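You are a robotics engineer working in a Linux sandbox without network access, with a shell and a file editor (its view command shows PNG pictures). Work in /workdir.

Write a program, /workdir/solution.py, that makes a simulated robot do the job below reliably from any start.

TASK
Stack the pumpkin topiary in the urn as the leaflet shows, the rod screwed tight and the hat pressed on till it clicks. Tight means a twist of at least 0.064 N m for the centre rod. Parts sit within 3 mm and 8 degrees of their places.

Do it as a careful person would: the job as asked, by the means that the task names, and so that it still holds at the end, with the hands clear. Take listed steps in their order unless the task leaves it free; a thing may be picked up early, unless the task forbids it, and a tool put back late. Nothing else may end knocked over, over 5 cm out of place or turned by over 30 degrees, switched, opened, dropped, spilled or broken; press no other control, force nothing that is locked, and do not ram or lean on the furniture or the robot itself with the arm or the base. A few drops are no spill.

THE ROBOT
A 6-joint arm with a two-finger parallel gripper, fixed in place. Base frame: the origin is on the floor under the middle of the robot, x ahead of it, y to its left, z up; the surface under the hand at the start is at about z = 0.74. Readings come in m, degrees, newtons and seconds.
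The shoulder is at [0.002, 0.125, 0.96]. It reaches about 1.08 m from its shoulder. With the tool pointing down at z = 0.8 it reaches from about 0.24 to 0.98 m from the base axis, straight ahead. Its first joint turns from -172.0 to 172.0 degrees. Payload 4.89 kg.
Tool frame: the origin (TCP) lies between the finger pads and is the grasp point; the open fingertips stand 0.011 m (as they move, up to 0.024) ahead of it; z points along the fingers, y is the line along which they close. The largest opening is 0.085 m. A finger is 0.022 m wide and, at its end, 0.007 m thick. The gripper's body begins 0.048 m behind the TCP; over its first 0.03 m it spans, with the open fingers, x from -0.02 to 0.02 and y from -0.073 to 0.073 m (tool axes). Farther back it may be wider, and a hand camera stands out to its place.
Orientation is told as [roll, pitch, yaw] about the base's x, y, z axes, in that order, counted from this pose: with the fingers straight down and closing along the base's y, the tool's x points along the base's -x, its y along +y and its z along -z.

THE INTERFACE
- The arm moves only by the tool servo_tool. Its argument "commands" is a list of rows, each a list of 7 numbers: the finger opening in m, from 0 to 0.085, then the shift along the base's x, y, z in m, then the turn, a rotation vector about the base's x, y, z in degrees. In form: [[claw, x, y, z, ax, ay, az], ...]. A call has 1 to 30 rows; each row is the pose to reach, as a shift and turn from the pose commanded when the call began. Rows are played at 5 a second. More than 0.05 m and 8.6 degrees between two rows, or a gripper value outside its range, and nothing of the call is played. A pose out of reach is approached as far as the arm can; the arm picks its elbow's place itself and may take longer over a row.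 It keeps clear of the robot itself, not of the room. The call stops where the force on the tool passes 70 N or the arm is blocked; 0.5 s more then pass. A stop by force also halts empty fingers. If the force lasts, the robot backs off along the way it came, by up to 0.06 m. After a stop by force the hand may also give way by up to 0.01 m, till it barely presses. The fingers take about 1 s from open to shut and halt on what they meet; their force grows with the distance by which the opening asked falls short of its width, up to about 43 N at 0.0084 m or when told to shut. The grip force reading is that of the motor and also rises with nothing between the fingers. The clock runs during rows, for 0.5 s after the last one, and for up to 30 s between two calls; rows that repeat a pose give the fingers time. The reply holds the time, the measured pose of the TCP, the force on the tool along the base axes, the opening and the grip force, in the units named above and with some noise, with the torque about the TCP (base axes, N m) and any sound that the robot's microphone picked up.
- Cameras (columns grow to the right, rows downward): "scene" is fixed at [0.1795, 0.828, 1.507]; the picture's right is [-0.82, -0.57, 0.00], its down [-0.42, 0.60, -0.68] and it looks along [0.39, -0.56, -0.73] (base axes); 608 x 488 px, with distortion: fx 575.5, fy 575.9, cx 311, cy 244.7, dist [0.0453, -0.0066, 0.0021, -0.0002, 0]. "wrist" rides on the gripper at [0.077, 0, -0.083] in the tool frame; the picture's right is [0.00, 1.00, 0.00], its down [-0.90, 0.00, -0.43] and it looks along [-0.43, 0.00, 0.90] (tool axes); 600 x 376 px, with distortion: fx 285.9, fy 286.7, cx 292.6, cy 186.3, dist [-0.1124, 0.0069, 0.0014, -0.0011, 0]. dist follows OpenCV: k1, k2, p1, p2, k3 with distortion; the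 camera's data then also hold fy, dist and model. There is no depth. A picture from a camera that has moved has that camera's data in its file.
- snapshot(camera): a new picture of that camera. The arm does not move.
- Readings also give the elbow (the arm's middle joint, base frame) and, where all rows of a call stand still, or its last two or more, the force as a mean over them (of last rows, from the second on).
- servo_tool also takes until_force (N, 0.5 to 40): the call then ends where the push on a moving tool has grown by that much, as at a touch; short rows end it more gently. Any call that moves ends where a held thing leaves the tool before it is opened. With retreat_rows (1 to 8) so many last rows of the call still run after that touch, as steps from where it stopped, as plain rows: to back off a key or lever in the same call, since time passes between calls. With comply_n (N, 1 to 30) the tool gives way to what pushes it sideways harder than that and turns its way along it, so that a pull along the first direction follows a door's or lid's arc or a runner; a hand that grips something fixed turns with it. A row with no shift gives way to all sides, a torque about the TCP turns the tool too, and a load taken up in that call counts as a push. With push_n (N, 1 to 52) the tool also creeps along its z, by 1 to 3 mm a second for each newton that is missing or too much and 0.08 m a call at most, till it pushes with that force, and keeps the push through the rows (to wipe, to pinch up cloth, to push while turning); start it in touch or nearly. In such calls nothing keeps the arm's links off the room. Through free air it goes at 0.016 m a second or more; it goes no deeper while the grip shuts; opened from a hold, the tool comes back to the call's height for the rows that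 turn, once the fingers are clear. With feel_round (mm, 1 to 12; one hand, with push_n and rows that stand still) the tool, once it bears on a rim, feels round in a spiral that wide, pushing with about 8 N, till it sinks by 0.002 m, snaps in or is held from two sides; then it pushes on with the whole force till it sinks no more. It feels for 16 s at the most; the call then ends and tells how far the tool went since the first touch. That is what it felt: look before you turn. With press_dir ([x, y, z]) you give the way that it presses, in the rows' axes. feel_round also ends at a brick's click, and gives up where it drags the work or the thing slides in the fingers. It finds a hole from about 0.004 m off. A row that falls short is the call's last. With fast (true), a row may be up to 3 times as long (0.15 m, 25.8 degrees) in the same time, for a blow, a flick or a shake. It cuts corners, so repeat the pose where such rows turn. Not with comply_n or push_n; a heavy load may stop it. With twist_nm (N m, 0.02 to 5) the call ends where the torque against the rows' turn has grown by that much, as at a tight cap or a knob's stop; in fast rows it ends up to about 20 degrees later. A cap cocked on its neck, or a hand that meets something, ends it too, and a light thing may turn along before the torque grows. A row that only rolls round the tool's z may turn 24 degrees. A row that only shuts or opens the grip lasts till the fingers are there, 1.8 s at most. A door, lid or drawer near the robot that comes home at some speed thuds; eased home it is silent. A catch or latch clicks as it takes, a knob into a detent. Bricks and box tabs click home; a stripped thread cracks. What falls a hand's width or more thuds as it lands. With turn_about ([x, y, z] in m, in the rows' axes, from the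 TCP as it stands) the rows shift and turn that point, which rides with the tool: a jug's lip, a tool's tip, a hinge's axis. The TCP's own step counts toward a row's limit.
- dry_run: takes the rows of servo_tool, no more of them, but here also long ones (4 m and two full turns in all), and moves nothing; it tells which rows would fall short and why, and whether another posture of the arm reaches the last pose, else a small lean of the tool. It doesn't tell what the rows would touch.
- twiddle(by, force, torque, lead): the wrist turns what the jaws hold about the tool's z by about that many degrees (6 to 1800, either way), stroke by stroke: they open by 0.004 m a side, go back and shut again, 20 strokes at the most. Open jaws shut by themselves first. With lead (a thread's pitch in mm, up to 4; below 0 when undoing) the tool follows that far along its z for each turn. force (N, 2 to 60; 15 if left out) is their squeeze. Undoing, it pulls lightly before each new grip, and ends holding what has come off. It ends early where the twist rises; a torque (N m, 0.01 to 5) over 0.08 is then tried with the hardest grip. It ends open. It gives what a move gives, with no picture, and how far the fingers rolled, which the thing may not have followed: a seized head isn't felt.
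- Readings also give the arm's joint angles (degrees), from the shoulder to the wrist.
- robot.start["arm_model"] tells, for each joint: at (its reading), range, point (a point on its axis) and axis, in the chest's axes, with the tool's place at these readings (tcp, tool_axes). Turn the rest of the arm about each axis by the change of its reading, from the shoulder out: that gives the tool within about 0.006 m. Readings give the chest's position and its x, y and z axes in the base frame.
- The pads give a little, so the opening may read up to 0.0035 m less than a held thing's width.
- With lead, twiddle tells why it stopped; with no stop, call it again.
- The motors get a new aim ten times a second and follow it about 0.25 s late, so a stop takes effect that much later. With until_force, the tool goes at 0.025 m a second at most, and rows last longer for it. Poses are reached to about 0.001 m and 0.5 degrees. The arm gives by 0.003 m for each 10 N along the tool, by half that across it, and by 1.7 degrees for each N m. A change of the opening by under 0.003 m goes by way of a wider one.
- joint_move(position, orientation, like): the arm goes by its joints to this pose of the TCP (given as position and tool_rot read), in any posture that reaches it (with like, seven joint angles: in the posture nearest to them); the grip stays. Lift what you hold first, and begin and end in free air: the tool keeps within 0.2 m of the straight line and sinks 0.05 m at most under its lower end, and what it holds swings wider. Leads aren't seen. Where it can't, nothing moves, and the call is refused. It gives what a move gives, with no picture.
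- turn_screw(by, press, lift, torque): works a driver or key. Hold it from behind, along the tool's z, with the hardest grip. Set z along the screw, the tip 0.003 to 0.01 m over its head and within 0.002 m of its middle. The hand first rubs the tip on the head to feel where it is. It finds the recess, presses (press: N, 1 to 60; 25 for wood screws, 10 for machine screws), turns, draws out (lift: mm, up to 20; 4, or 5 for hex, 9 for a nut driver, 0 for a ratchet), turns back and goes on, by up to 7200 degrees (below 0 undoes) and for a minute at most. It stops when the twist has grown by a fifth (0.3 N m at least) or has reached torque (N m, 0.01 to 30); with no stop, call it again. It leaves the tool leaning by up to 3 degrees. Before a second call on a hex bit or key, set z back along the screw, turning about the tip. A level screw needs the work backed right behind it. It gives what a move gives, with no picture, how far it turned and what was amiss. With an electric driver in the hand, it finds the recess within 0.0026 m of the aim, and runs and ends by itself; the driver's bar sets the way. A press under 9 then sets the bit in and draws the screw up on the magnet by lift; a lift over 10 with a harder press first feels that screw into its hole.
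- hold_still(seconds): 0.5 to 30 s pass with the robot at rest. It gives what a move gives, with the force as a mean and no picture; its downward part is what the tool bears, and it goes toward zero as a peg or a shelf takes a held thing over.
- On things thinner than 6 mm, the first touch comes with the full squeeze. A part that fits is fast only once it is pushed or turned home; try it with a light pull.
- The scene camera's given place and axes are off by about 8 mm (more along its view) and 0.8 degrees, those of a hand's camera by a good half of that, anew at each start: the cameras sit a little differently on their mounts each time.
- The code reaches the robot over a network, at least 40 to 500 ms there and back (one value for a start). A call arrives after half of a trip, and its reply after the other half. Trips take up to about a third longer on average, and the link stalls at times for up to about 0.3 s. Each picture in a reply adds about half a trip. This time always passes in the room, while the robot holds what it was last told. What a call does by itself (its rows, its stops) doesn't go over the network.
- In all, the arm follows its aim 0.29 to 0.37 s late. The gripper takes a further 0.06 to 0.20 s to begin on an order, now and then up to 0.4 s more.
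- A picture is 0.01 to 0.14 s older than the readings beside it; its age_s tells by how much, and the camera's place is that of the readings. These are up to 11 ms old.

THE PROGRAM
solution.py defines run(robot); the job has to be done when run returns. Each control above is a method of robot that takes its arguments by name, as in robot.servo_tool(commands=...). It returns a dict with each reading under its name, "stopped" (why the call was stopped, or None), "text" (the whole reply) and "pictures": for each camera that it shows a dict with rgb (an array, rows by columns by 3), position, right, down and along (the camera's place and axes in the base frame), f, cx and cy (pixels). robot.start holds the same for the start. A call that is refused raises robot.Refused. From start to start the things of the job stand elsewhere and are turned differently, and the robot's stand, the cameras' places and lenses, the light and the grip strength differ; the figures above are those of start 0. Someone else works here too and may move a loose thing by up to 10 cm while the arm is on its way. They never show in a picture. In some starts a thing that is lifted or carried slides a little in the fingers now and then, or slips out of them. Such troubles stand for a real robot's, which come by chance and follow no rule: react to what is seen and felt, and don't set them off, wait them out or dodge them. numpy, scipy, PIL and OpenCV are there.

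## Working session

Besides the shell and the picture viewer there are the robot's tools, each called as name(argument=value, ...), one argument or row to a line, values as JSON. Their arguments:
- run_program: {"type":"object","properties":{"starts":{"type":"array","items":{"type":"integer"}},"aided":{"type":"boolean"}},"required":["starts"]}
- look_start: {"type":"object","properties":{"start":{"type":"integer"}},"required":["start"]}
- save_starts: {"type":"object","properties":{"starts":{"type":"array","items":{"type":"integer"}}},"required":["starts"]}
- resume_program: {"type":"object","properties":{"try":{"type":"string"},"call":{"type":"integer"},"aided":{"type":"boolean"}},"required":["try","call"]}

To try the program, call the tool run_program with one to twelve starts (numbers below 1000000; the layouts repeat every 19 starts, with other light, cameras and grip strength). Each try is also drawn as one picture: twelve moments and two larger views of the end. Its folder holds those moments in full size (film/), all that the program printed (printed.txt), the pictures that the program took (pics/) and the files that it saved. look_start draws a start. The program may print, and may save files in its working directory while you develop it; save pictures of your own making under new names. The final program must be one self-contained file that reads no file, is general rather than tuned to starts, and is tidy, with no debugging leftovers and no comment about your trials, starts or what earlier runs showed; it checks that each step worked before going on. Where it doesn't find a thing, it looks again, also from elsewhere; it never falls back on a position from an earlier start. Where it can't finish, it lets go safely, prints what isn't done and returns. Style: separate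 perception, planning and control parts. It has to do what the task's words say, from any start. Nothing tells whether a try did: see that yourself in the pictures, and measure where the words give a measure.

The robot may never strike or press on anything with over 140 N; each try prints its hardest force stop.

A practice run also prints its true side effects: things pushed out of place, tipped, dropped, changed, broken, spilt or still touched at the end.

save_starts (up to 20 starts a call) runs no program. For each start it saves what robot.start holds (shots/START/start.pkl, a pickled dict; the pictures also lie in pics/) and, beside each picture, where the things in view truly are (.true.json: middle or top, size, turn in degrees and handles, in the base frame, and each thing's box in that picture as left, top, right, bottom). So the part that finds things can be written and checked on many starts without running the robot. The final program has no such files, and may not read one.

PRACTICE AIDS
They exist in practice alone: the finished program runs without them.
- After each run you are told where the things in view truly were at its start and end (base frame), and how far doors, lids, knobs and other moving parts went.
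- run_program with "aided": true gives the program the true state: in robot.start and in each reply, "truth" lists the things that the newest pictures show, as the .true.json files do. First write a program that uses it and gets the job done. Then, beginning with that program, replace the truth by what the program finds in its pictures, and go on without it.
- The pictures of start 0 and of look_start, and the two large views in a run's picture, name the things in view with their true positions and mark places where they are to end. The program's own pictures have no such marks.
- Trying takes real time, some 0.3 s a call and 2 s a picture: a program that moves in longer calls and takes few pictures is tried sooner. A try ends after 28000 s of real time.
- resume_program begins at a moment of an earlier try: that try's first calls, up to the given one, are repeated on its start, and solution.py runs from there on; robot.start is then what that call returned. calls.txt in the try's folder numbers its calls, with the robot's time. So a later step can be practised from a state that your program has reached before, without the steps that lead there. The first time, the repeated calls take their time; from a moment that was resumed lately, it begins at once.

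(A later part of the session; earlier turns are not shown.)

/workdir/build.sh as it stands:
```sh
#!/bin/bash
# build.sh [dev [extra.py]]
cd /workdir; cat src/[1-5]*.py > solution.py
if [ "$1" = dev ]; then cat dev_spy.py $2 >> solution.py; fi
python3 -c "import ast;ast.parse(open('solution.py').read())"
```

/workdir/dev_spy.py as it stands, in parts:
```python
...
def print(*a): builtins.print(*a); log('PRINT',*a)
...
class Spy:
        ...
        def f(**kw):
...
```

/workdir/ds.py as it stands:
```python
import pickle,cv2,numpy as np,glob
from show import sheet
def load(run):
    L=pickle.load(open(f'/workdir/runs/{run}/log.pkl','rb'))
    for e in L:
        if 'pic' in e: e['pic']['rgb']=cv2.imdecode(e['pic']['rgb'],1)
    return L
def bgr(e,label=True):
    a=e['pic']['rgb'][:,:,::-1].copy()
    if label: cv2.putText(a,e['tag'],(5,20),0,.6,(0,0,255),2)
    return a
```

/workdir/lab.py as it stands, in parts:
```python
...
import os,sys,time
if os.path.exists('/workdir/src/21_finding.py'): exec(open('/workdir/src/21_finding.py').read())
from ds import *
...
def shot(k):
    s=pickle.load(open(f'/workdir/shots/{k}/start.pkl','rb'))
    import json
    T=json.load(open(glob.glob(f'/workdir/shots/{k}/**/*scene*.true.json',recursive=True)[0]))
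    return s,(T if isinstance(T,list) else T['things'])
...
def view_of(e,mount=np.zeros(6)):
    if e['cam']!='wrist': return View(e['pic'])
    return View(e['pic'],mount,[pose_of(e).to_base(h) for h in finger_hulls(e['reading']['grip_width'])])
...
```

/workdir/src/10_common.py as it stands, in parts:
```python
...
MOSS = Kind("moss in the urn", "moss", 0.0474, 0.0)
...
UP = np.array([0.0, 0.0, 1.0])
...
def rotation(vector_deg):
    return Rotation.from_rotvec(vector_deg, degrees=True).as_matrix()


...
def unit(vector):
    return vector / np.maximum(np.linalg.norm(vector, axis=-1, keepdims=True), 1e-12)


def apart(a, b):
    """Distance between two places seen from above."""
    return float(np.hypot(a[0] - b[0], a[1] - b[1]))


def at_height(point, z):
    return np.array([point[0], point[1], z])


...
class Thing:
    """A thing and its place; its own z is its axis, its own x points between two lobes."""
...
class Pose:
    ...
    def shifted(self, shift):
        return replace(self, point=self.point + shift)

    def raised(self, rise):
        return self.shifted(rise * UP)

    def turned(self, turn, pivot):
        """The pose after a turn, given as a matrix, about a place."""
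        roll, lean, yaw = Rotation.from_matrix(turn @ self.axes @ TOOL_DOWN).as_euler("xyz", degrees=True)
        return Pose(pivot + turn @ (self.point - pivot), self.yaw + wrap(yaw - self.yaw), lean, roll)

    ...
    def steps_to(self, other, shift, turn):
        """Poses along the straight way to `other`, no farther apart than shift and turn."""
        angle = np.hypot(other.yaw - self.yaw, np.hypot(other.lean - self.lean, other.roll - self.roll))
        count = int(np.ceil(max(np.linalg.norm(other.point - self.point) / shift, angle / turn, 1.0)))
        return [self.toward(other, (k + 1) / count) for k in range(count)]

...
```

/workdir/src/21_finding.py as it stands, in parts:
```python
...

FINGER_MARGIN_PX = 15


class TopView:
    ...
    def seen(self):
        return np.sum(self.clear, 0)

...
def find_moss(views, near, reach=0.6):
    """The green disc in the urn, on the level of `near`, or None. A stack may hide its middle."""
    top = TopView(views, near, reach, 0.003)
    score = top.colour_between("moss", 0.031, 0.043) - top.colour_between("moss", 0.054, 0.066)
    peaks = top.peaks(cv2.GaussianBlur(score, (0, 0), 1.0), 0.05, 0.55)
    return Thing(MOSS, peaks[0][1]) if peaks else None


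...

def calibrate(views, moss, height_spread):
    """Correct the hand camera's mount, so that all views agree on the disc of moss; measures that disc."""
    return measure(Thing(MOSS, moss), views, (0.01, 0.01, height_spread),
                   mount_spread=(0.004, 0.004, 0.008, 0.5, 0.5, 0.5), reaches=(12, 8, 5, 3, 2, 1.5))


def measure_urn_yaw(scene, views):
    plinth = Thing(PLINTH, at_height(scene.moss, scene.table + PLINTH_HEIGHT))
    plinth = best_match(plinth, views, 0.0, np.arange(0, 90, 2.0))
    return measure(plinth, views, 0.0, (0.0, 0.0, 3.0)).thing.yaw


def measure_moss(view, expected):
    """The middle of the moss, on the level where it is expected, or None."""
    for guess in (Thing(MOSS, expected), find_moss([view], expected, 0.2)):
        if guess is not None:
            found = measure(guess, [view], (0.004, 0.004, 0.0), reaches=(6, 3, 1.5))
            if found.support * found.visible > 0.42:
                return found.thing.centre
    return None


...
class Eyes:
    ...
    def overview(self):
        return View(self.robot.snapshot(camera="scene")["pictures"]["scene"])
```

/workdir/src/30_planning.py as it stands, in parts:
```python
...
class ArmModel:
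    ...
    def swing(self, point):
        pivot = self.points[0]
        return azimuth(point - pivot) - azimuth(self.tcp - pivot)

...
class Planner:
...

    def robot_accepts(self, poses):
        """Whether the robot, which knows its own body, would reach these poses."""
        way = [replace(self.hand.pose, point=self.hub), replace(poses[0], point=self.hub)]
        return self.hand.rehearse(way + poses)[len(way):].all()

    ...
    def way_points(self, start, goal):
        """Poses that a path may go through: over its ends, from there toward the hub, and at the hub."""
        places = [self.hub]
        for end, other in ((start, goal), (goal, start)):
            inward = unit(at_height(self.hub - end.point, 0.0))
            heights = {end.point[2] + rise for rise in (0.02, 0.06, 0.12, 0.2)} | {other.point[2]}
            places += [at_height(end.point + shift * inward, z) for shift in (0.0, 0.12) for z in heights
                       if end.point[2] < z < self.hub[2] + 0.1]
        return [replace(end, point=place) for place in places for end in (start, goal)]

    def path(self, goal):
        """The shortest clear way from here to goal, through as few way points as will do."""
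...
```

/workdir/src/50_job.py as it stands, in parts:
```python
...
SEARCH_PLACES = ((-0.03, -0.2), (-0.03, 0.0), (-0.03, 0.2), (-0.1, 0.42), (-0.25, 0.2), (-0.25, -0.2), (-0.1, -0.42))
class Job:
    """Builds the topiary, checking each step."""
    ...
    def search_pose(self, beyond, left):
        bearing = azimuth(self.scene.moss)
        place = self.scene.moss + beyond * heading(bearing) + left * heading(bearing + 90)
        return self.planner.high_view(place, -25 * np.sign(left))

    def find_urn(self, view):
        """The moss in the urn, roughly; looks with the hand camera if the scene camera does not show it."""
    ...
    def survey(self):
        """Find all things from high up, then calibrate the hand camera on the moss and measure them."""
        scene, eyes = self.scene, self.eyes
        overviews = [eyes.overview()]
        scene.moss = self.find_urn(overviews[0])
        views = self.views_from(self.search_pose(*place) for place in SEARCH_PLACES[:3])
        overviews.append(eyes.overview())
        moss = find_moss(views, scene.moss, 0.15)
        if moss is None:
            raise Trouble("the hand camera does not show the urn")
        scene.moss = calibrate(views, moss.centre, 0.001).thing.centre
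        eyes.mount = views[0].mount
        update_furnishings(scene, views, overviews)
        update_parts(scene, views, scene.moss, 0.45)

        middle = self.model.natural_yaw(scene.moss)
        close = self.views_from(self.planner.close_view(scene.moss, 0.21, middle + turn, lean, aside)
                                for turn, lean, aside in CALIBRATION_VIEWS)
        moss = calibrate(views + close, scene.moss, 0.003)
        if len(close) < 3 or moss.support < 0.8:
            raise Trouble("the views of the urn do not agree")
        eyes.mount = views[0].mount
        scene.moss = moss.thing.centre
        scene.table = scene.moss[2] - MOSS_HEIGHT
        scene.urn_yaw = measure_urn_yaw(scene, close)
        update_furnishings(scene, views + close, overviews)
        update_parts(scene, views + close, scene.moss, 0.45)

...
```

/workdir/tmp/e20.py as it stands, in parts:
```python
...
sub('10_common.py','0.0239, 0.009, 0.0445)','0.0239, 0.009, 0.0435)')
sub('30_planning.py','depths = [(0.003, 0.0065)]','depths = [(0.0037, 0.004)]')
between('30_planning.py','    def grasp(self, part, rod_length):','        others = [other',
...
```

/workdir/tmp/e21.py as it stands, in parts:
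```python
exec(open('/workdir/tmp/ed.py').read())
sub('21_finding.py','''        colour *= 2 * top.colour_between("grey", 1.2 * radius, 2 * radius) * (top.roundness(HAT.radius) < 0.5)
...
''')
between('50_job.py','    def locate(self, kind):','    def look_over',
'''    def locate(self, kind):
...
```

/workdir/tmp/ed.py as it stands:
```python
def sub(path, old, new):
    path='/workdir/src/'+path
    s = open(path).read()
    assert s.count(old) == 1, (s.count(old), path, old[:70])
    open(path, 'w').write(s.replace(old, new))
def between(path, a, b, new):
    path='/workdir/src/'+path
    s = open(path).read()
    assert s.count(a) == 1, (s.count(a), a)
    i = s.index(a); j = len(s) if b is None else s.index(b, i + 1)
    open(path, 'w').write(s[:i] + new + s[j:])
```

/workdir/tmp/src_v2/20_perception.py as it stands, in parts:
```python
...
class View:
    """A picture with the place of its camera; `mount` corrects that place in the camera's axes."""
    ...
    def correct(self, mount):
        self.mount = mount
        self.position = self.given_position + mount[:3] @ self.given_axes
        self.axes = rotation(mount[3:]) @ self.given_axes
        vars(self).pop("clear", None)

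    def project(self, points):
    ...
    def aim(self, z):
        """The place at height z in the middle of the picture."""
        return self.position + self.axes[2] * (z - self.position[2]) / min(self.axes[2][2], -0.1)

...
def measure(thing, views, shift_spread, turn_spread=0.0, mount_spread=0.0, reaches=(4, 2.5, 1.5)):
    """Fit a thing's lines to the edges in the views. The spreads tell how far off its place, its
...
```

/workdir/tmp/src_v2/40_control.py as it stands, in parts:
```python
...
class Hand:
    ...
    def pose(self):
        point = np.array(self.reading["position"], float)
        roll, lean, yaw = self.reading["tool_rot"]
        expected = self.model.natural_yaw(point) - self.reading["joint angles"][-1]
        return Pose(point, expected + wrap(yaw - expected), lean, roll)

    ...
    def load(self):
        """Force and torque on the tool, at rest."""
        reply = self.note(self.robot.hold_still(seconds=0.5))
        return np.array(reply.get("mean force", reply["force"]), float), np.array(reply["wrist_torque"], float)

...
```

```bash
cd /workdir; cat > exp12.py <<'EOF'

def _run(robot):
    job=Job(robot); r=robot.r
    print({k:v for k,v in robot.start.items() if k not in ('pictures','truth','text','arm_model')})
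    print(job.hand.pose, job.model.home, job.model.home_yaw, job.model.low, job.model.high)
    job.scene.moss=job.find_urn(job.eyes.overview()); print(job.scene.moss, job.planner.hub)
    n=[0]; dr=r.dry_run
    def dry(commands):
        n[0]+=1
        try: out=dr(commands=commands)
        except r.Refused as e:
            if n[0]<3: print('REFUSED',e)
            raise
        if n[0]<3: print(np.round(commands,2).tolist(), out['text'][:700])
        return out
    robot.dry_run=dry
    print(job.search_pose(*SEARCH_PLACES[1]))
EOF
./build.sh dev exp12.py
```

```text
(no output)
```

run_program(
  starts=[41],
  aided=true,
)

```text
start 41: the program ran to its end; ended at 7 s after 46 calls; force stops 0; side effects: none; picture: runs/026_start41/film.png
truly, at the start (base frame, m): granite urn middle [0.308, -0.552, 0.781], turned -119.0 degrees; large bored pumpkin middle [0.125, -0.824, 0.76], turned -125.0 degrees; leaf collar middle [0.328, -0.812, 0.744], turned 176.0 degrees; medium bored pumpkin middle [0.108, -0.435, 0.757], turned -63.0 degrees; leaf collar middle [0.285, -0.667, 0.744], turned 91.0 degrees; small bored pumpkin middle [0.25, -0.809, 0.755], turned 68.0 degrees; centre rod middle [0.456, -0.729, 0.814], turned 173.0 degrees; witch hat middle [0.477, -0.63, 0.772], turned -151.0 degrees; purple t-shirt middle [-0.105, -0.832, 0.776], its own corners (two of the hem, then the upper outer ends) [[-0.025, -0.832, 0.742], [-0.098, -0.843, 0.742], [-0.152, -0.74, 0.741], [-0.05, -0.915, 0.741]], the middle of its top edge [-0.187, -0.819, 0.745], 19% lying open; pumpkin tray middle [0.12, -0.68, 0.746], turned 180.0 degrees
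truly, at the end (base frame, m): granite urn middle [0.308, -0.552, 0.781], turned -119.0 degrees; large bored pumpkin middle [0.125, -0.824, 0.76], turned -125.0 degrees; leaf collar middle [0.328, -0.812, 0.744], turned 176.0 degrees; medium bored pumpkin middle [0.108, -0.435, 0.757], turned -63.0 degrees; leaf collar middle [0.285, -0.667, 0.744], turned 91.0 degrees; small bored pumpkin middle [0.25, -0.809, 0.755], turned 68.0 degrees; centre rod middle [0.456, -0.729, 0.814], turned 173.0 degrees; witch hat middle [0.477, -0.63, 0.772], turned -151.0 degrees; purple t-shirt middle [-0.105, -0.832, 0.776], its own corners (two of the hem, then the upper outer ends) [[-0.025, -0.832, 0.742], [-0.098, -0.843, 0.742], [-0.152, -0.74, 0.741], [-0.05, -0.915, 0.741]], the middle of its top edge [-0.187, -0.819, 0.745], 19% lying open; pumpkin tray middle [0.12, -0.68, 0.746], turned 180.0 degrees
, 0.29, 0.2, 0.04, 0.0, 0.0, 0.0], [0.08, 0.32, 0.22, 0.04, 0.0, 0.0, 0.0], [0.08, 0.35, 0.25, 0.05, 0.0, 0.0, 0.0], [0.08, 0.38, 0.27, 0.05, 0.0, 0.0, 0.0], [0.08, 0.41, 0.29, 0.06, 0.0, 0.0, 0.0], [0.08, 0.45, 0.31, 0.06, 0.0, 0.0, 0.0], [0.08, 0.48, 0.34, 0.07, 0.0, 0.0, 0.0], [0.08, 0.51, 0.36, 0.07, 0.0, 0.0, 0.0], [0.08, 0.51, 0.36, 0.07, 0.2, 2.14, -10.77], [0.08, 0.51, 0.36, 0.07, 0.81, 4.24, -21.54], [0.08, 0.51, 0.36, 0.07, 1.81, 6.26, -32.28], [0.08, 0.51, 0.36, 0.07, 3.22, 8.16, -43.01], [0.08, 0.51, 0.36, 0.07, 5.04, 9.91, -53.7], [0.08, 0.51, 0.36, 0.07, 7.25, 11.46, -64.35], [0.08, 0.51, 0.36, 0.07, 9.87, 12.76, -74.95], [0.08, 0.5, 0.33, 0.07, 9.87, 12.76, -74.95], [0.08, 0.48, 0.29, 0.07, 9.87, 12.76, -74.95], [0.08, 0.46, 0.26, 0.06, 9.87, 12.76, -74.95]] would fall short: row 1, 2, 3, 4, 5, 6, 7, 8, 9, 10, 11, 12, 13, 14, 15, 16, 17, 18, 19, 20, 21, 22, 23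, 24, 25, 26 (row 1: the arm would meet the robot's body; short by 0.032 m and 0.0 degrees; another posture of the arm reaches the last pose)
[[0.08, 0.03, 0.02, 0.0, 0.0, 0.0, 0.0], [0.08, 0.06, 0.04, 0.01, 0.0, 0.0, 0.0], [0.08, 0.1, 0.07, 0.01, 0.0, 0.0, 0.0], [0.08, 0.13, 0.09, 0.02, 0.0, 0.0, 0.0], [0.08, 0.16, 0.11, 0.02, 0.0, 0.0, 0.0], [0.08, 0.19, 0.13, 0.03, 0.0, 0.0, 0.0], [0.08, 0.22, 0.16, 0.03, 0.0, 0.0, 0.0], [0.08, 0.26, 0.18, 0.04, 0.0, 0.0, 0.0], [0.08, 0.29, 0.2, 0.04, 0.0, 0.0, 0.0], [0.08, 0.32, 0.22, 0.04, 0.0, 0.0, 0.0], [0.08, 0.35, 0.25, 0.05, 0.0, 0.0, 0.0], [0.08, 0.38, 0.27, 0.05, 0.0, 0.0, 0.0], [0.08, 0.41, 0.29, 0.06, 0.0, 0.0, 0.0], [0.08, 0.45, 0.31, 0.06, 0.0, 0.0, 0.0], [0.08, 0.48, 0.34, 0.07, 0.0, 0.0, 0.0], [0.08, 0.51, 0.36, 0.07, 0.0, 0.0, 0.0], [0.08, 0.51, 0.36, 0.07, 0.16, 1.66, -11.16], [0.08, 0.51, 0.36, 0.07, 0.65, 3.29, -22.31], [0.08, 0.51, 0.36, 0.07, 1.46, 4.86, -33.45], [0.08, 0.51, 0.36, 0.07, 2.6, 6.33, -44.58], [0.08, 0.51, 0.36, 0.07, 4.06, 7.66, -55.68], [0.08, 0.51, 0.36, 0.07, 5.84, 8.83, -66.76], [0.08, 0.51, 0.36, 0.07, 7.95, 9.8, -77.81], [0.08, 0.51, 0.36, 0.07, 10.38, 10.52, -88.82], [0.08, 0.51, 0.36, 0.07, 13.14, 10.94, -99.77], [0.08, 0.5, 0.33, 0.07, 13.14, 10.94, -99.77], [0.08, 0.49, 0.29, 0.07, 13.14, 10.94, -99.77], [0.08, 0.48, 0.26, 0.06, 13.14, 10.94, -99.77]] would fall short: row 1, 2, 3, 4, 5, 6, 7, 8, 9, 10, 11, 12, 13, 14, 15, 16, 17, 18, 19, 20, 21, 22, 23, 24, 25, 26, 27, 28 (row 1: the arm would meet the robot's body; short by 0.032 m and 0.0 degrees; another posture of the arm reaches the last pose)
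None
```

```bash
cd /workdir; head -3 runs/026_start41/printed.txt | cut -c1-900; ls runs/026_start41 runs/026_start41/film; python3 - <<'EOF'
import pickle,glob
for k in range(19):
    s=pickle.load(open(f'shots/{k}/start.pkl','rb')); print(k,s['position'],s['joint angles'],s['chest position'])
EOF
```

```text
{'stopped': None, 'time_s': 0.0, 'position': [-0.1764, -0.7557, 1.0083], 'tool_rot': [0.0, 0.0, 0.0], 'force': [0.8, 0.5, 0.5], 'wrist_torque': [-0.02, -0.02, 0.01], 'grip_width': 0.0853, 'finger_force': 0.0, 'joint angles': [-117.1, 42.8, 0.0, 50.4, 93.2, 90.0, -117.1], 'elbow': [-0.0644, -0.258, 1.2705], 'chest position': [0.0001, 0.0001, 0.9601], 'chest axes': [[1.0, 0.0, 0.0], [0.0, 1.0, 0.0], [0.0, 0.0, 1.0]]}
Pose(point=array([-0.1764, -0.7557,  1.0083]), yaw=np.float64(1.4210854715202004e-14), lean=0.0, roll=0.0) [-117.12   42.8    50.37   93.2    90.01 -117.15] 0.028643301417197797 [-166.  -91.   14.  -62. -166. -171.] [166. 108. 160. 269. 166. 171.]
[ 0.31001549 -0.54593945  0.81      ] [ 0.33424956 -0.39834311  1.08      ]
runs/026_start41:
calls.txt
film
film.png
log.pkl
log.txt
pics
printed.txt
solution.py

runs/026_start41/film:
00_0s.png
01_0s.png
02_0s.png
03_0s.png
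04_0s.png
05_0s.png
06_5s.png
07_5s.png
08_5s.png
09_5s.png
10_7s.png
11_7s.png
0 [0.3781, 0.2949, 1.0982] [24.8, -10.5, 0.0, 106.0, 95.5, 90.0, 24.8] [0.0003, 0.0, 0.9598]
1 [0.1176, -0.472, 1.0707] [-99.4, -3.9, 0.0, 104.4, 100.5, 90.0, -99.4] [-0.0001, -0.0, 0.9601]
2 [0.3775, -0.4246, 1.0495] [-67.9, 4.3, 0.0, 99.3, 103.7, 90.0, -67.9] [0.0, -0.0, 0.9601]
3 [0.5339, -0.323, 1.0389] [-47.8, 10.6, 0.0, 93.7, 104.3, 90.0, -47.8] [0.0, 0.0001, 0.9601]
4 [0.5033, 0.3263, 1.0406] [22.2, 7.4, 0.0, 97.2, 104.6, 89.9, 22.2] [-0.0001, -0.0001, 0.9601]
5 [0.4434, -0.0983, 1.0174] [-34.2, -14.0, 0.0, 120.8, 106.8, 90.0, -34.2] [-0.0, -0.0002, 0.9601]
6 [0.1801, 0.4122, 1.0943] [55.6, -11.1, 0.0, 107.1, 95.9, 90.0, 55.6] [0.0001, 0.0001, 0.96]
7 [0.5612, 0.2784, 1.0438] [15.5, 10.4, 0.0, 93.3, 103.7, 90.0, 15.5] [-0.0002, 0.0001, 0.9601]
8 [0.5557, 0.0716, 1.111] [-7.3, -1.1, 0.0, 95.8, 94.7, 90.0, -7.3] [-0.0001, 0.0001, 0.96]
9 [0.4938, -0.1626, 1.0697] [-37.3, -5.7, 0.0, 106.2, 100.5, 90.0, -37.3] [0.0, 0.0, 0.9599]
10 [0.4352, 0.3889, 1.0514] [31.6, 5.6, 0.0, 97.6, 103.2, 90.0, 31.6] [-0.0, -0.0001, 0.9599]
11 [0.4156, -0.2738, 1.0821] [-55.0, -8.0, 0.0, 106.4, 98.3, 90.0, -55.0] [-0.0001, 0.0001, 0.9601]
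12 [0.0164, -0.5604, 1.1113] [-108.3, 7.4, 0.0, 86.7, 94.2, 90.0, -108.2] [0.0, -0.0001, 0.9598]
13 [0.5552, -0.0992, 1.1102] [-26.7, -0.5, 0.0, 95.3, 94.8, 90.0, -26.7] [-0.0002, 0.0001, 0.9599]
14 [0.1187, -0.4939, 1.0968] [-98.8, -1.4, 0.0, 98.1, 96.7, 90.0, -98.8] [-0.0, 0.0001, 0.96]
15 [0.3421, 0.3216, 1.0101] [30.5, -8.7, 0.0, 117.8, 109.1, 90.0, 30.5] [0.0, 0.0001, 0.9598]
16 [0.1655, -0.5591, 1.0977] [-92.9, 8.5, 0.0, 87.4, 96.0, 90.0, -92.9] [0.0001, -0.0002, 0.9601]
17 [0.0532, 0.5578, 1.0901] [76.8, 7.1, 0.0, 90.2, 97.3, 90.0, 76.8] [-0.0001, -0.0, 0.96]
18 [0.6146, -0.1906, 1.0187] [-32.2, 13.0, 0.0, 93.8, 106.8, 90.0, -32.2] [-0.0, -0.0002, 0.96]
```

View /workdir/runs/026_start41/film.png

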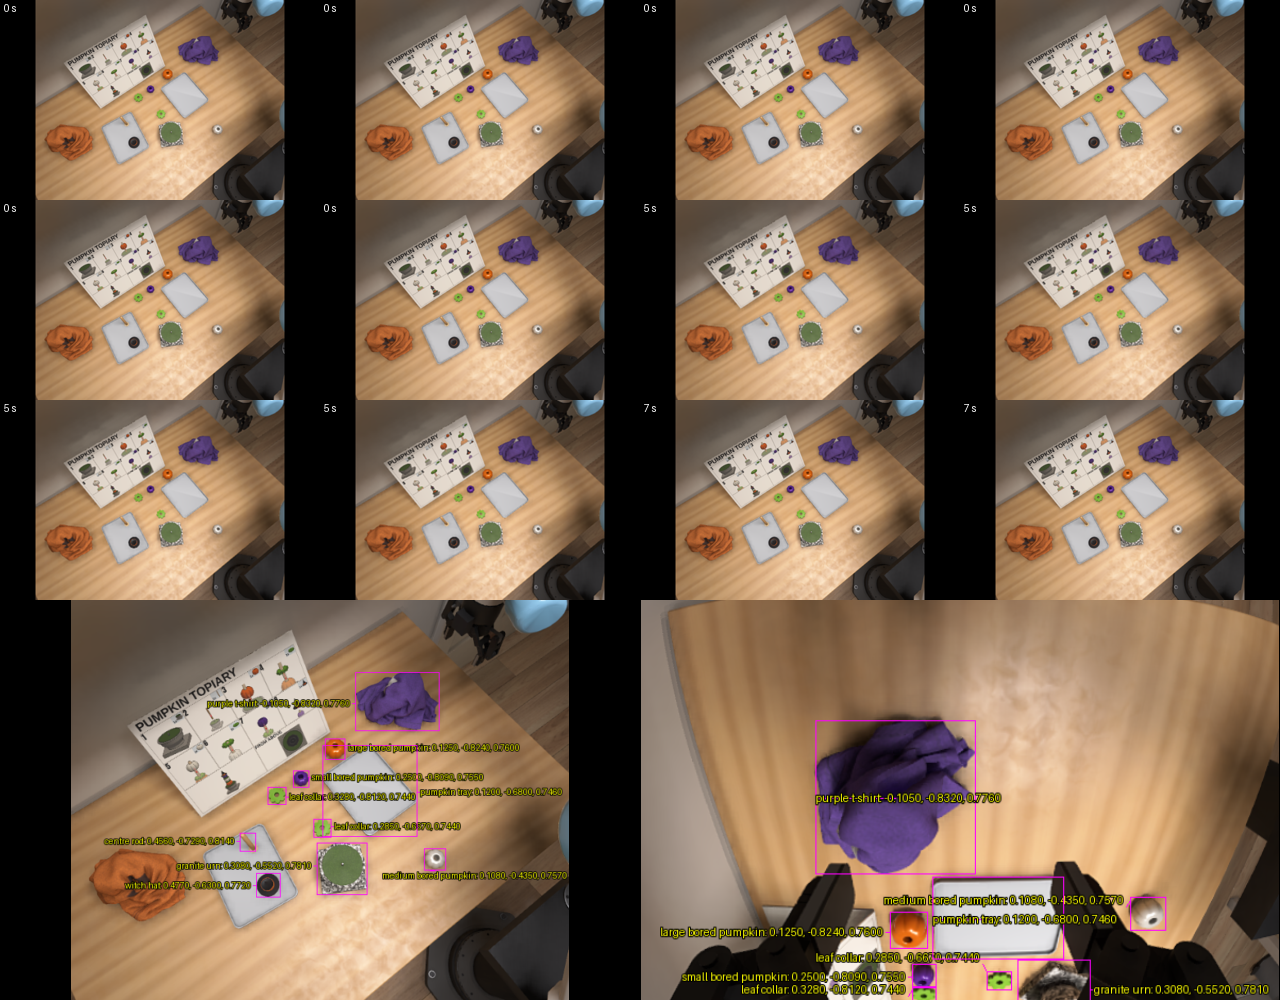

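```bash
cd /workdir; cat > exp12.py <<'EOF'

def _run(robot):
    job=Job(robot); r=robot.r; hand=job.hand; p=hand.pose; piv=job.model.points[0]
    def t(name,route):
        rows=hand.rows(sum([a.steps_to(b,.04,12) for a,b in zip([p]+route,route)],[]))
        print(name,len(rows),r.dry_run(commands=rows)['text'][:200])
    hub=np.array([.334,-.398,1.08])
    t('up',[p.raised(.08)]); t('down',[p.raised(-.04)])
    for a in (3,6,10,20,30):
        q=p.turned(rotation(a*UP),piv); t('swing%d'%a,[q]); t('swing+hub',[q,replace(q,point=hub)]); t('swing+up',[q,q.raised(.08)])
    t('out',[p.shifted(.04*unit(at_height(p.point-piv,0)))]); t('in',[p.shifted(-.04*unit(at_height(p.point-piv,0)))])
    t('back',[p.turned(rotation(-3*UP),piv)])
EOF
./build.sh dev exp12.py
```

```text
(no output)
```

run_program(
  starts=[41],
)

```text
start 41: the program ran to its end; ended at 3 s after 20 calls; force stops 0; side effects: none; picture: runs/027_start41/film.png
truly, at the start (base frame, m): granite urn middle [0.308, -0.552, 0.781], turned -119.0 degrees; large bored pumpkin middle [0.125, -0.824, 0.76], turned -125.0 degrees; leaf collar middle [0.328, -0.812, 0.744], turned 176.0 degrees; medium bored pumpkin middle [0.108, -0.435, 0.757], turned -63.0 degrees; leaf collar middle [0.285, -0.667, 0.744], turned 91.0 degrees; small bored pumpkin middle [0.25, -0.809, 0.755], turned 68.0 degrees; centre rod middle [0.456, -0.729, 0.814], turned 173.0 degrees; witch hat middle [0.477, -0.63, 0.772], turned -151.0 degrees; purple t-shirt middle [-0.105, -0.832, 0.776], its own corners (two of the hem, then the upper outer ends) [[-0.025, -0.832, 0.742], [-0.098, -0.843, 0.742], [-0.152, -0.74, 0.741], [-0.05, -0.915, 0.741]], the middle of its top edge [-0.187, -0.819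, 0.745], 19% lying open; pumpkin tray middle [0.12, -0.68, 0.746], turned 180.0 degrees
truly, at the end (base frame, m): granite urn middle [0.308, -0.552, 0.781], turned -119.0 degrees; large bored pumpkin middle [0.125, -0.824, 0.76], turned -125.0 degrees; leaf collar middle [0.328, -0.812, 0.744], turned 176.0 degrees; medium bored pumpkin middle [0.108, -0.435, 0.757], turned -63.0 degrees; leaf collar middle [0.285, -0.667, 0.744], turned 91.0 degrees; small bored pumpkin middle [0.25, -0.809, 0.755], turned 68.0 degrees; centre rod middle [0.456, -0.729, 0.814], turned 173.0 degrees; witch hat middle [0.477, -0.63, 0.772], turned -151.0 degrees; purple t-shirt middle [-0.105, -0.832, 0.776], its own corners (two of the hem, then the upper outer ends) [[-0.025, -0.832, 0.742], [-0.098, -0.843, 0.742], [-0.152, -0.74, 0.741], [-0.05, -0.915, 0.741]], the middle of its top edge [-0.187, -0.819, 0.745], 19% lying open; pumpkin tray middle [0.12, -0.68, 0.746], turned 180.0 degrees
up 3 every row is in reach
down 2 every row is in reach
swing3 2 every row is in reach
swing+hub 18 every row is in reach
swing+up 5 every row is in reach
swing6 3 every row is in reach
swing+hub 18 every row is in reach
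swing+up 6 every row is in reach
swing10 4 every row is in reach
swing+hub 18 every row is in reach
swing+up 7 every row is in reach
swing20 7 every row is in reach
swing+hub 19 every row is in reach
swing+up 10 every row is in reach
swing30 11 every row is in reach
swing+hub 21 every row is in reach
swing+up 14 every row is in reach
out 1 every row is in reach
in 1 would fall short: row 1 (row 1: the arm would meet the robot's body; short by 0.036 m and 0.0 degrees; no clear posture reaches the last pose from here; it does with the tool turned by [11.0, 11.0, 0.
back 2 would fall short: row 1, 2 (row 1: the arm would meet the robot's body; short by 0.012 m and 1.0 degrees; no clear posture reaches the last pose from here; it does with the tool turned by [1.0, 15.0,
```

save_starts(
  starts=[100,101,102,103,104,105,106,107,108,109,110,111,112,113,114,115,116,117,118,119],
)

```text
shots/100: start.pkl, pics/000_scene.true.json, pics/000_wrist.true.json
shots/101: start.pkl, pics/000_scene.true.json, pics/000_wrist.true.json
shots/102: start.pkl, pics/000_scene.true.json, pics/000_wrist.true.json
shots/103: start.pkl, pics/000_scene.true.json, pics/000_wrist.true.json
shots/104: start.pkl, pics/000_scene.true.json, pics/000_wrist.true.json
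shots/105: start.pkl, pics/000_scene.true.json, pics/000_wrist.true.json
shots/106: start.pkl, pics/000_scene.true.json, pics/000_wrist.true.json
shots/107: start.pkl, pics/000_scene.true.json, pics/000_wrist.true.json
shots/108: start.pkl, pics/000_scene.true.json, pics/000_wrist.true.json
shots/109: start.pkl, pics/000_scene.true.json, pics/000_wrist.true.json
shots/110: start.pkl, pics/000_scene.true.json, pics/000_wrist.true.json
shots/111: start.pkl, pics/000_scene.true.json, pics/000_wrist.true.json
shots/112: start.pkl, pics/000_scene.true.json, pics/000_wrist.true.json
shots/113: start.pkl, pics/000_scene.true.json, pics/000_wrist.true.json
shots/114: start.pkl, pics/000_scene.true.json, pics/000_wrist.true.json
shots/115: start.pkl, pics/000_scene.true.json, pics/000_wrist.true.json
shots/116: start.pkl, pics/000_scene.true.json, pics/000_wrist.true.json
shots/117: start.pkl, pics/000_scene.true.json, pics/000_wrist.true.json
shots/118: start.pkl, pics/000_scene.true.json, pics/000_wrist.true.json
shots/119: start.pkl, pics/000_scene.true.json, pics/000_wrist.true.json
```

save_starts(
  starts=[120,121,122,123,124,125,126,127,128,129,130,131,132,133,134,135,136,137,138,139],
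)

```text
shots/120: start.pkl, pics/000_scene.true.json, pics/000_wrist.true.json
shots/121: start.pkl, pics/000_scene.true.json, pics/000_wrist.true.json
shots/122: start.pkl, pics/000_scene.true.json, pics/000_wrist.true.json
shots/123: start.pkl, pics/000_scene.true.json, pics/000_wrist.true.json
shots/124: start.pkl, pics/000_scene.true.json, pics/000_wrist.true.json
shots/125: start.pkl, pics/000_scene.true.json, pics/000_wrist.true.json
shots/126: start.pkl, pics/000_scene.true.json, pics/000_wrist.true.json
shots/127: start.pkl, pics/000_scene.true.json, pics/000_wrist.true.json
shots/128: start.pkl, pics/000_scene.true.json, pics/000_wrist.true.json
shots/129: start.pkl, pics/000_scene.true.json, pics/000_wrist.true.json
shots/130: start.pkl, pics/000_scene.true.json, pics/000_wrist.true.json
shots/131: start.pkl, pics/000_scene.true.json, pics/000_wrist.true.json
shots/132: start.pkl, pics/000_scene.true.json, pics/000_wrist.true.json
shots/133: start.pkl, pics/000_scene.true.json, pics/000_wrist.true.json
shots/134: start.pkl, pics/000_scene.true.json, pics/000_wrist.true.json
shots/135: start.pkl, pics/000_scene.true.json, pics/000_wrist.true.json
shots/136: start.pkl, pics/000_scene.true.json, pics/000_wrist.true.json
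shots/137: start.pkl, pics/000_scene.true.json, pics/000_wrist.true.json
shots/138: start.pkl, pics/000_scene.true.json, pics/000_wrist.true.json
shots/139: start.pkl, pics/000_scene.true.json, pics/000_wrist.true.json
```

save_starts(
  starts=[140,141,142,143,144,145,146,147,148,149,150,151,152,153,154,155,156,157,158,159],
)

```text
shots/140: start.pkl, pics/000_scene.true.json, pics/000_wrist.true.json
shots/141: start.pkl, pics/000_scene.true.json, pics/000_wrist.true.json
shots/142: start.pkl, pics/000_scene.true.json, pics/000_wrist.true.json
shots/143: start.pkl, pics/000_scene.true.json, pics/000_wrist.true.json
shots/144: start.pkl, pics/000_scene.true.json, pics/000_wrist.true.json
shots/145: start.pkl, pics/000_scene.true.json, pics/000_wrist.true.json
shots/146: start.pkl, pics/000_scene.true.json, pics/000_wrist.true.json
shots/147: start.pkl, pics/000_scene.true.json, pics/000_wrist.true.json
shots/148: start.pkl, pics/000_scene.true.json, pics/000_wrist.true.json
shots/149: start.pkl, pics/000_scene.true.json, pics/000_wrist.true.json
shots/150: start.pkl, pics/000_scene.true.json, pics/000_wrist.true.json
shots/151: start.pkl, pics/000_scene.true.json, pics/000_wrist.true.json
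shots/152: start.pkl, pics/000_scene.true.json, pics/000_wrist.true.json
shots/153: start.pkl, pics/000_scene.true.json, pics/000_wrist.true.json
shots/154: start.pkl, pics/000_scene.true.json, pics/000_wrist.true.json
shots/155: start.pkl, pics/000_scene.true.json, pics/000_wrist.true.json
shots/156: start.pkl, pics/000_scene.true.json, pics/000_wrist.true.json
shots/157: start.pkl, pics/000_scene.true.json, pics/000_wrist.true.json
shots/158: start.pkl, pics/000_scene.true.json, pics/000_wrist.true.json
shots/159: start.pkl, pics/000_scene.true.json, pics/000_wrist.true.json
```

```bash
cd /workdir; cat > tmp/s4.py <<'EOF'
exec(open('lab.py').read())
for k in sorted(int(x) for x in os.listdir('shots')):
    s,T=shot(k); u=[t for t in T if 'urn' in t['name']]
    v=View(s['pictures']['scene']); m=find_moss([v],v.aim(.81))
    p=np.array(s['position']); odd=np.hypot(*p[:2])>.68 or p[2]<1.0 or p[2]>1.13 or abs(s['joint angles'][0])>100 or np.abs(s['tool_rot']).max()>1
    err=None if m is None or not u else round(apart(m.centre,u[0]['centre'])*1e3)
    if odd or err is None or err>25: print(k,k%19,s['position'],s['tool_rot'],s['joint angles'],'urn',u[0]['centre'] if u else None,'err',err)
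EOF
python3 tmp/s4.py
```

```text
12 12 [0.0164, -0.5604, 1.1113] [-0.1, 0.0, 0.0] [-108.3, 7.4, 0.0, 86.7, 94.2, 90.0, -108.2] urn [0.355, -0.569, 0.781] err 20
104 9 [0.2684, -0.5232, 1.0895] [0.0, 0.0, 0.0] [-82.0, 7.9, 0.0, 89.4, 97.3, 90.0, -82.0] urn [0.38, -0.617, 0.781] err 29
108 13 [0.0582, -0.4404, 1.0217] [0.0, 0.0, 0.0] [-107.9, -7.4, 0.0, 114.8, 107.5, 90.0, -107.9] urn [0.36, -0.66, 0.781] err 2
111 16 [-0.0488, -0.5584, 1.1065] [0.0, 0.0, 0.0] [-114.6, 8.4, 0.0, 86.3, 94.7, 90.0, -114.6] urn [0.315, -0.605, 0.781] err 8
116 2 [-0.2497, -0.7345, 1.1154] [0.0, 0.0, 0.0] [-122.5, 46.4, 0.0, 28.1, 74.6, 90.0, -122.6] urn [0.221, -0.591, 0.781] err 23
121 7 [0.3473, 0.2945, 1.1114] [0.0, 0.0, 0.0] [26.7, -14.0, 0.0, 106.7, 92.8, 90.0, 26.7] urn [0.687, 0.415, 0.781] err 39
126 12 [-0.0272, -0.5959, 1.0907] [0.0, 0.0, 0.0] [-111.2, 13.2, 0.0, 82.8, 96.0, 90.0, -111.2] urn [0.355, -0.569, 0.781] err 12
129 15 [0.4763, 0.3945, 1.0466] [0.0, 0.0, 0.0] [30.0, 10.3, 0.0, 92.9, 103.2, 90.0, 29.9] urn [0.582, 0.342, 0.781] err None
134 1 [-0.1635, -0.7584, 1.0482] [0.0, 0.0, 0.0] [-116.2, 42.6, 0.0, 44.9, 87.5, 90.0, -116.2] urn [0.249, -0.553, 0.781] err 13
142 9 [0.0245, -0.5892, 1.019] [0.0, 0.0, 0.0] [-106.6, 13.5, 0.0, 93.1, 106.6, 90.0, -106.6] urn [0.38, -0.617, 0.781] err 7
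144 11 [-0.0192, -0.5742, 1.0892] [0.0, 0.0, 0.0] [-111.2, 10.1, 0.0, 86.8, 97.0, 90.0, -111.2] urn [0.269, -0.675, 0.781] err 16
149 16 [-0.1663, -0.7578, 1.0132] [0.0, 0.0, 0.0] [-116.4, 42.6, 0.0, 49.9, 92.6, 90.0, -116.4] urn [0.315, -0.605, 0.781] err 13
153 1 [-0.1081, -0.7682, 1.0203] [0.0, 0.0, 0.0] [-112.1, 41.8, 0.0, 50.3, 92.1, 90.0, -112.1] urn [0.249, -0.553, 0.781] err 6
```

```bash
cd /workdir; cat > tmp/e22.py <<'EOF'
exec(open('/workdir/tmp/ed.py').read())
between('21_finding.py','def calibrate(views, moss, height_spread):','def measure_urn_yaw',
'''def calibrate(views, moss, height_spread):
    """Correct the hand camera's mount, so that all views agree on the disc of moss; measures that disc.
    A rough fit to the middles of the green patches comes before the fine one to their edges."""
    moss_spread = (0.01, 0.01, height_spread)
    discs = [(view, find_moss([view], moss, 0.1)) for view in views]
    middles = [(view, view.project(disc.centre)) for view, disc in discs if disc is not None]

    def posed(values):
        for view in views:
            view.correct(values[3:] * MOUNT_SPREAD)
        return moss + values[:3] * moss_spread

    def residuals(values):
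        centre = posed(values)
        return np.append([(view.project(centre) - pixel) / 2 for view, pixel in middles], values)

    rough = Thing(MOSS, posed(optimize.least_squares(residuals, np.zeros(9), loss="soft_l1").x))
    return measure(rough, views, moss_spread, mount_spread=MOUNT_SPREAD, reaches=(8, 5, 3, 2, 1.5))


''')
sub('21_finding.py','FINGER_MARGIN_PX = 15\n','FINGER_MARGIN_PX = 15\nMOUNT_SPREAD = (0.004, 0.004, 0.008, 0.5, 0.5, 0.5)     # how far off the hand camera may sit\n')
EOF
python3 tmp/e22.py; cat > tmp/t6.py <<'EOF'
exec(open('lab.py').read())
runs=sorted(os.path.basename(p) for p in glob.glob('runs/01[89]_*')+glob.glob('runs/025_*'))[int(sys.argv[1])::2]
for run in runs:
    L=load(run); S=[e for e in L if e['tag']=='survey']
    if len(S)<10: continue
    for a in range(0,min(len(S)-9,21),10):
        E=[e for e in S[a:a+10] if e['cam']=='wrist']; u=[t for t in E[-1]['truth'] if 'urn' in t['name']][0]; t0=time.time()
        V=[view_of(e) for e in E[:3]]; m=find_moss(V,at_height(u['centre'],.81),.15)
        if m is None: print(run,'none'); continue
        r1=calibrate(V,m.centre,.001); C=[view_of(e,V[0].mount) for e in E[3:]]
        r=calibrate(V+C,r1.thing.centre,.003); old=L[-1]['mount']
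        print(run,a,'e1',((r1.thing.centre-at_height(u['centre'],.81))*1e3).round(1),'e2',((r.thing.centre-at_height(u['centre'],.81))*1e3).round(1),'s%.2f'%r.support,(V[0].mount*[1e3,1e3,1e3,1,1,1]).round(1),'d',np.abs((V[0].mount-old)*[1e3,1e3,1e3,4,4,4]).max().round(1),'t%.1f'%(time.time()-t0),flush=True)
EOF
(python3 tmp/t6.py 0 > tmp/o0.txt & python3 tmp/t6.py 1 > tmp/o1.txt; wait); cat tmp/o0.txt tmp/o1.txt | sed 's/  */ /g' | sort
```

```text
018_start11 0 e1 [-2.8 -4.4 0. ] e2 [-0.2 0.1 -0.5] s0.98 [ 2.3 -1.8 -0.4 -0.9 -0.4 0.3] d 0.0 t1.0
018_start17 0 e1 [-0.3 1.2 0. ] e2 [-0. -0.8 -0.3] s0.98 [-3.5 -4.6 -4.8 0.4 0.2 -0. ] d 0.0 t1.1
018_start18 0 e1 [ 3.6 -0.4 -0.1] e2 [-0.6 -0.9 -0.2] s0.99 [-3.6 3.1 -2.2 0.5 -0.2 -0. ] d 0.0 t1.1
018_start22 0 e1 [-4.2 -2. 0. ] e2 [-0.2 0.6 -0.4] s0.98 [ 4.5 -1.9 1.4 -0.6 0.4 -0.1] d 0.0 t1.2
018_start23 0 e1 [3.2 3.9 0. ] e2 [ 1.1 -0.5 -0.8] s0.98 [-5.8 1.7 3.7 0.4 0.2 -0.2] d 0.0 t0.9
018_start24 0 e1 [ 6.1 -71.3 -0.1] e2 [ 11.8 -36.5 -56.4] s0.38 [21.7 -0.8 31. -5.2 0.7 -0.5] d 40.1 t1.4
018_start24 10 e1 [-1.5 -6.8 -0.1] e2 [-0.1 -0.5 -0.2] s0.96 [ 2.3 -4.4 -9.2 0.4 -0.4 -0.2] d 0.0 t1.3
018_start25 0 e1 [10.6 64. 0. ] e2 [-8.6 36.7 14.4] s0.42 [-28.5 -25.9 -2.5 0.8 -1.4 0.5] d 34.4 t1.4
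018_start25 10 e1 [-0.2 -5.7 0. ] e2 [-0.8 0.8 -0.1] s0.99 [ 5.9 -1.8 4.1 0.1 0.2 -0.1] d 0.1 t1.2
018_start26 0 e1 [ 1.6 -1. -0.2] e2 [ 0.4 -0.5 -0.4] s0.97 [ 0.6 1.3 -9.2 0.2 -0.4 0.2] d 0.0 t1.0
018_start3 0 e1 [ 0.5 -3.7 0. ] e2 [-0.3 -0.1 -0.4] s0.98 [-0.2 -2.7 4.6 -0.3 -0.3 -0.2] d 0.0 t0.9
018_start5 0 e1 [-0. 5.2 -0. ] e2 [0.5 1. 0.1] s0.99 [-0.4 -0.1 -2.1 0.6 0.2 0.3] d 0.0 t1.2
018_start6 0 e1 [-1.1 -2. 0.2] e2 [-0.6 -0.1 0.2] s0.99 [ 1.9 -3.3 10.4 0.1 0. 0.5] d 0.0 t1.1
018_start8 0 e1 [-1.4 -3. -0. ] e2 [-0.1 0.5 0.1] s0.98 [ 2.7 4.3 1.5 0.1 -0.2 0.2] d 0.0 t1.1
019_start27 0 e1 [ 2.7 3.2 -0.2] e2 [ 0.3 0.2 -0.5] s0.97 [-1.6 2.4 -3.6 0.7 0. -0.3] d 0.0 t1.2
019_start28 0 e1 [ 1.8 0.2 -0.1] e2 [-0.2 0.7 -0.4] s0.98 [-1.8 5.2 0.3 0.1 -0.4 -0.3] d 0.0 t1.1
019_start29 0 e1 [ 9.2 -1.7 0. ] e2 [ 0.4 0.1 -0.3] s0.98 [ 5.1 -1.6 3.4 -0.4 -0.2 0.2] d 0.0 t1.0
019_start30 0 e1 [-1.8 -2.9 0.1] e2 [-0.3 -0.1 -0.1] s0.98 [ 0.9 -3.3 5.9 0.5 -0.4 -0.2] d 0.0 t1.2
019_start31 0 e1 [ 1.3 -0.9 0. ] e2 [ 0. -0.4 -0.1] s0.98 [-1. 3.1 4.3 -0.1 0.1 -0.2] d 0.0 t1.1
019_start32 0 e1 [ 2. -3.2 -0.2] e2 [ 0.2 0.5 -0.2] s0.95 [-1.1 0.4 -9.5 0.2 -0.6 -0. ] d 0.0 t1.2
019_start33 0 e1 [-2.2 2.7 -0. ] e2 [ 0. -0.2 -0.4] s0.99 [-0.5 -3.6 -0.3 0.4 -0.5 -0. ] d 0.0 t0.9
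019_start34 0 e1 [2. 6. 0.] e2 [-0.2 -0.1 -0.5] s0.98 [-4.4 -3.8 10. -0.2 0.1 0.2] d 0.0 t1.0
019_start35 0 e1 [ 2.6 -0.1 0.1] e2 [ 0.2 -0.3 -0.2] s0.99 [-2.5 3.2 10.9 0.3 -0.6 -0.2] d 0.0 t0.9
019_start36 0 e1 [ 2.2 -0.2 -0. ] e2 [-0.3 0.5 -0.5] s0.99 [ 3. 0.9 -0.4 0.4 0.1 0.1] d 0.0 t1.0
019_start37 0 e1 [ 3.5 -1. -0. ] e2 [-0.2 -0. -0.2] s0.98 [-4. -2.8 1.7 0.3 -0.4 0.2] d 0.0 t1.1
019_start38 0 e1 [2.7 1.4 0. ] e2 [ 0.7 -0.5 0. ] s0.99 [-2. -1.2 -0.9 -0.1 -0.2 0. ] d 0.0 t1.1
025_start0 0 e1 [ 2.8 -4.1 0.1] e2 [ 0.2 0.9 -0.2] s0.99 [ 4.1 -3.6 4.6 0.3 -0.1 -0.3] d 0.0 t1.0
025_start2 0 e1 [-2. 1.2 -0.1] e2 [-0.8 0.2 -0.1] s0.97 [-1.1 -0.3 -4.6 0.1 -0.7 -0.4] d 0.0 t1.1
025_start39 0 e1 [-32.1 -83.5 0.1] e2 [ -2.2 -50. -76.8] s0.43 [ 31.5 -14.4 101. -4.2 -1.2 -0.3] d 88.2 t1.2
025_start39 10 e1 [-2. -9.1 0.1] e2 [ 0.1 -0.5 -0.2] s0.98 [ 3.6 -3.5 9.1 -0.2 -0.2 -0. ] d 11.2 t1.3
025_start39 20 e1 [-2.5 -7.7 0.1] e2 [ 0.1 -0.5 0.2] s0.98 [ 3.5 -3.3 8.9 -0.2 -0.2 -0.1] d 11.0 t1.1
025_start40 0 e1 [ 1.7 -0.3 0. ] e2 [-0.5 0.1 -0.3] s0.97 [-1.4 0.1 -2.6 0.2 -0.1 0.1] d 0.0 t1.4
025_start42 0 e1 [-0.7 -5. 0. ] e2 [ 0.9 -0.5 0.2] s0.99 [ 2.6 -3.9 -0.5 -0.3 0.1 -0.4] d 0.0 t1.1
025_start43 0 e1 [ 3.5 -3.5 -0.1] e2 [-0.6 0.8 -0.2] s0.94 [-0.1 2.3 0.2 0.1 -0. 0.3] d 0.0 t1.1
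025_start44 0 e1 [ 3.5 3.1 -0. ] e2 [-0.6 0.1 0.1] s0.97 [-2.5 0.3 2.2 0.3 -0. 0.4] d 0.0 t1.2
025_start45 0 e1 [4.2 3.8 0.1] e2 [-0.4 -0.3 -0.2] s0.98 [-2.1 0.5 5.1 0.2 -0.1 0.1] d 0.0 t1.3
025_start46 0 e1 [-2.6 -0.9 0.1] e2 [0.4 0.1 0.2] s0.99 [-2.1 -4.1 6.2 0.3 -0.6 0.1] d 0.0 t1.3
025_start5 0 e1 [-0.2 5.6 0. ] e2 [ 0.4 1. -0.1] s0.99 [-0.4 -0.2 -1.9 0.6 0.2 0.3] d 0.0 t1.0
025_start9 0 e1 [-1.5 3.7 0. ] e2 [-0. -0.3 -0.2] s0.99 [ 1. 0.2 1.2 0.3 -0.2 0.5] d 0.0 t0.9
```

```bash
cd /workdir; cat > tmp/e23.py <<'EOF'
exec(open('/workdir/tmp/ed.py').read())
sub('30_planning.py','''    def robot_accepts(self, poses):
        """Whether the robot, which knows its own body, would reach these poses."""
        way = [replace(self.hand.pose, point=self.hub), replace(poses[0], point=self.hub)]
''','''    def swung(self, pose):
        """The pose with the whole arm swung a little toward the hub, and so away from the robot's body."""
        turn = np.clip(self.model.swing(self.hub) - self.model.swing(pose.point), -8.0, 8.0)
        return pose.turned(rotation(turn * UP), self.model.points[0])

    def robot_accepts(self, poses):
        """Whether the robot, which knows its own body, would reach these poses by way of the hub."""
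        leaving, coming = self.swung(self.hand.pose), self.swung(poses[0])
        way = [leaving, replace(leaving, point=self.hub), replace(coming, point=self.hub), coming]
''')
sub('30_planning.py','''        return [replace(end, point=place) for place in places for end in (start, goal)]
''','''        return [replace(end, point=place) for place in places for end in (start, goal)] + \\
               [self.swung(end.raised(rise)) for end in (start, goal) for rise in (0.0, 0.06, 0.12)]
''')
sub('50_job.py','''        overviews = [eyes.overview()]
        scene.moss =''','''        eyes.mount, overviews = np.zeros(6), [eyes.overview()]
        scene.moss =''')
sub('50_job.py','''        moss = find_moss(views, scene.moss, 0.15)
''','''        moss = find_moss(views, scene.moss, 0.15) if views else None
''')
EOF
python3 tmp/e23.py; cat > tmp/t7.py <<'EOF'
exec(open('lab.py').read())
for run in ('025_start0','025_start9','025_start40','025_start42','025_start44','025_start46'):
    L=load(run); out=run[9:]
    for e in L:
        if 'line_up_over' in e['tag']:
            v=view_of(e,e['mount']); f=measure(Thing(MOSS,e['moss']),[v],(.004,.004,0),reaches=(6,3,1.5)); g=measure(Thing(MOSS,e['moss']+[.02,.01,0]),[v],(.004,.004,0),reaches=(6,3,1.5))
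            out+=' | %d s%.2f v%.2f d%.1f (%.2f)'%(e['mounted'],f.support,f.visible,apart(f.thing.centre,e['moss'])*1e3,g.support)
    print(out)
for run in ('025_start9','025_start40'):
    L=load(run); seen=set()
    for e in L:
        for t in e['truth'] or []:
            if 'leaf' in t['name'] and t['centre'][2]<.76: seen.add((tuple(t['centre']),t['tilt'],t['yaw']))
    print(run,seen)
EOF
python3 tmp/t7.py
```

```text
0 | 0 s0.92 v1.00 d0.2 (0.10) | 1 s0.63 v1.00 d0.4 (0.28) | 1 s0.71 v1.00 d0.4 (0.43) | 2 s0.72 v0.94 d0.5 (0.25) | 3 s0.57 v1.00 d0.3 (0.21) | 4 s0.72 v0.94 d0.3 (0.31) | 5 s0.76 v0.92 d0.3 (0.28) | 6 s0.85 v1.00 d0.2 (0.18)
9 | 0 s0.90 v1.00 d0.2 (0.22) | 1 s0.67 v1.00 d0.4 (0.22) | 2 s0.72 v0.93 d0.3 (0.23) | 3 s0.58 v1.00 d0.3 (0.12) | 4 s0.72 v1.00 d0.6 (0.45) | 5 s0.71 v0.93 d0.1 (0.31) | 6 s0.81 v1.00 d0.2 (0.36)
40 | 0 s0.91 v1.00 d0.3 (0.22) | 1 s0.58 v1.00 d0.5 (0.32) | 2 s0.67 v0.94 d0.2 (0.35) | 3 s0.55 v1.00 d0.2 (0.30) | 4 s0.84 v0.95 d0.4 (0.40) | 5 s0.57 v0.76 d0.2 (0.36) | 6 s0.80 v1.00 d0.1 (0.34)
42 | 0 s0.92 v1.00 d0.2 (0.14) | 1 s0.71 v1.00 d0.3 (0.33) | 2 s0.75 v0.98 d0.3 (0.20) | 3 s0.62 v1.00 d0.4 (0.09) | 4 s0.87 v0.96 d0.3 (0.24) | 5 s0.77 v0.92 d0.3 (0.24) | 6 s0.85 v1.00 d0.4 (0.28)
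44 | 0 s0.89 v1.00 d0.2 (0.16) | 1 s0.64 v1.00 d0.5 (0.35) | 2 s0.75 v0.99 d0.7 (0.21) | 3 s0.52 v1.00 d0.7 (0.19) | 4 s0.75 v0.96 d0.6 (0.26) | 5 s0.64 v0.91 d0.6 (0.22) | 6 s0.86 v1.00 d0.5 (0.34)
46 | 0 s0.92 v1.00 d0.1 (0.15) | 1 s0.66 v1.00 d0.1 (0.33) | 2 s0.73 v0.99 d0.1 (0.19) | 3 s0.58 v1.00 d0.4 (0.16) | 4 s0.72 v0.97 d0.2 (0.19) | 5 s0.79 v0.97 d0.3 (0.27) | 6 s0.84 v1.00 d0.2 (0.33)
025_start9 {((0.381, -0.466, 0.744), 0, -87.0), ((0.567, -0.632, 0.748), 0, -109.0), ((0.363, -0.499, 0.744), 0, -89.0)}
025_start40 {((0.268, -0.736, 0.744), 0, 67.0), ((0.508, -0.541, 0.744), 0, -100.0), ((0.453, -0.613, 0.748), 0, 155.0)}
```

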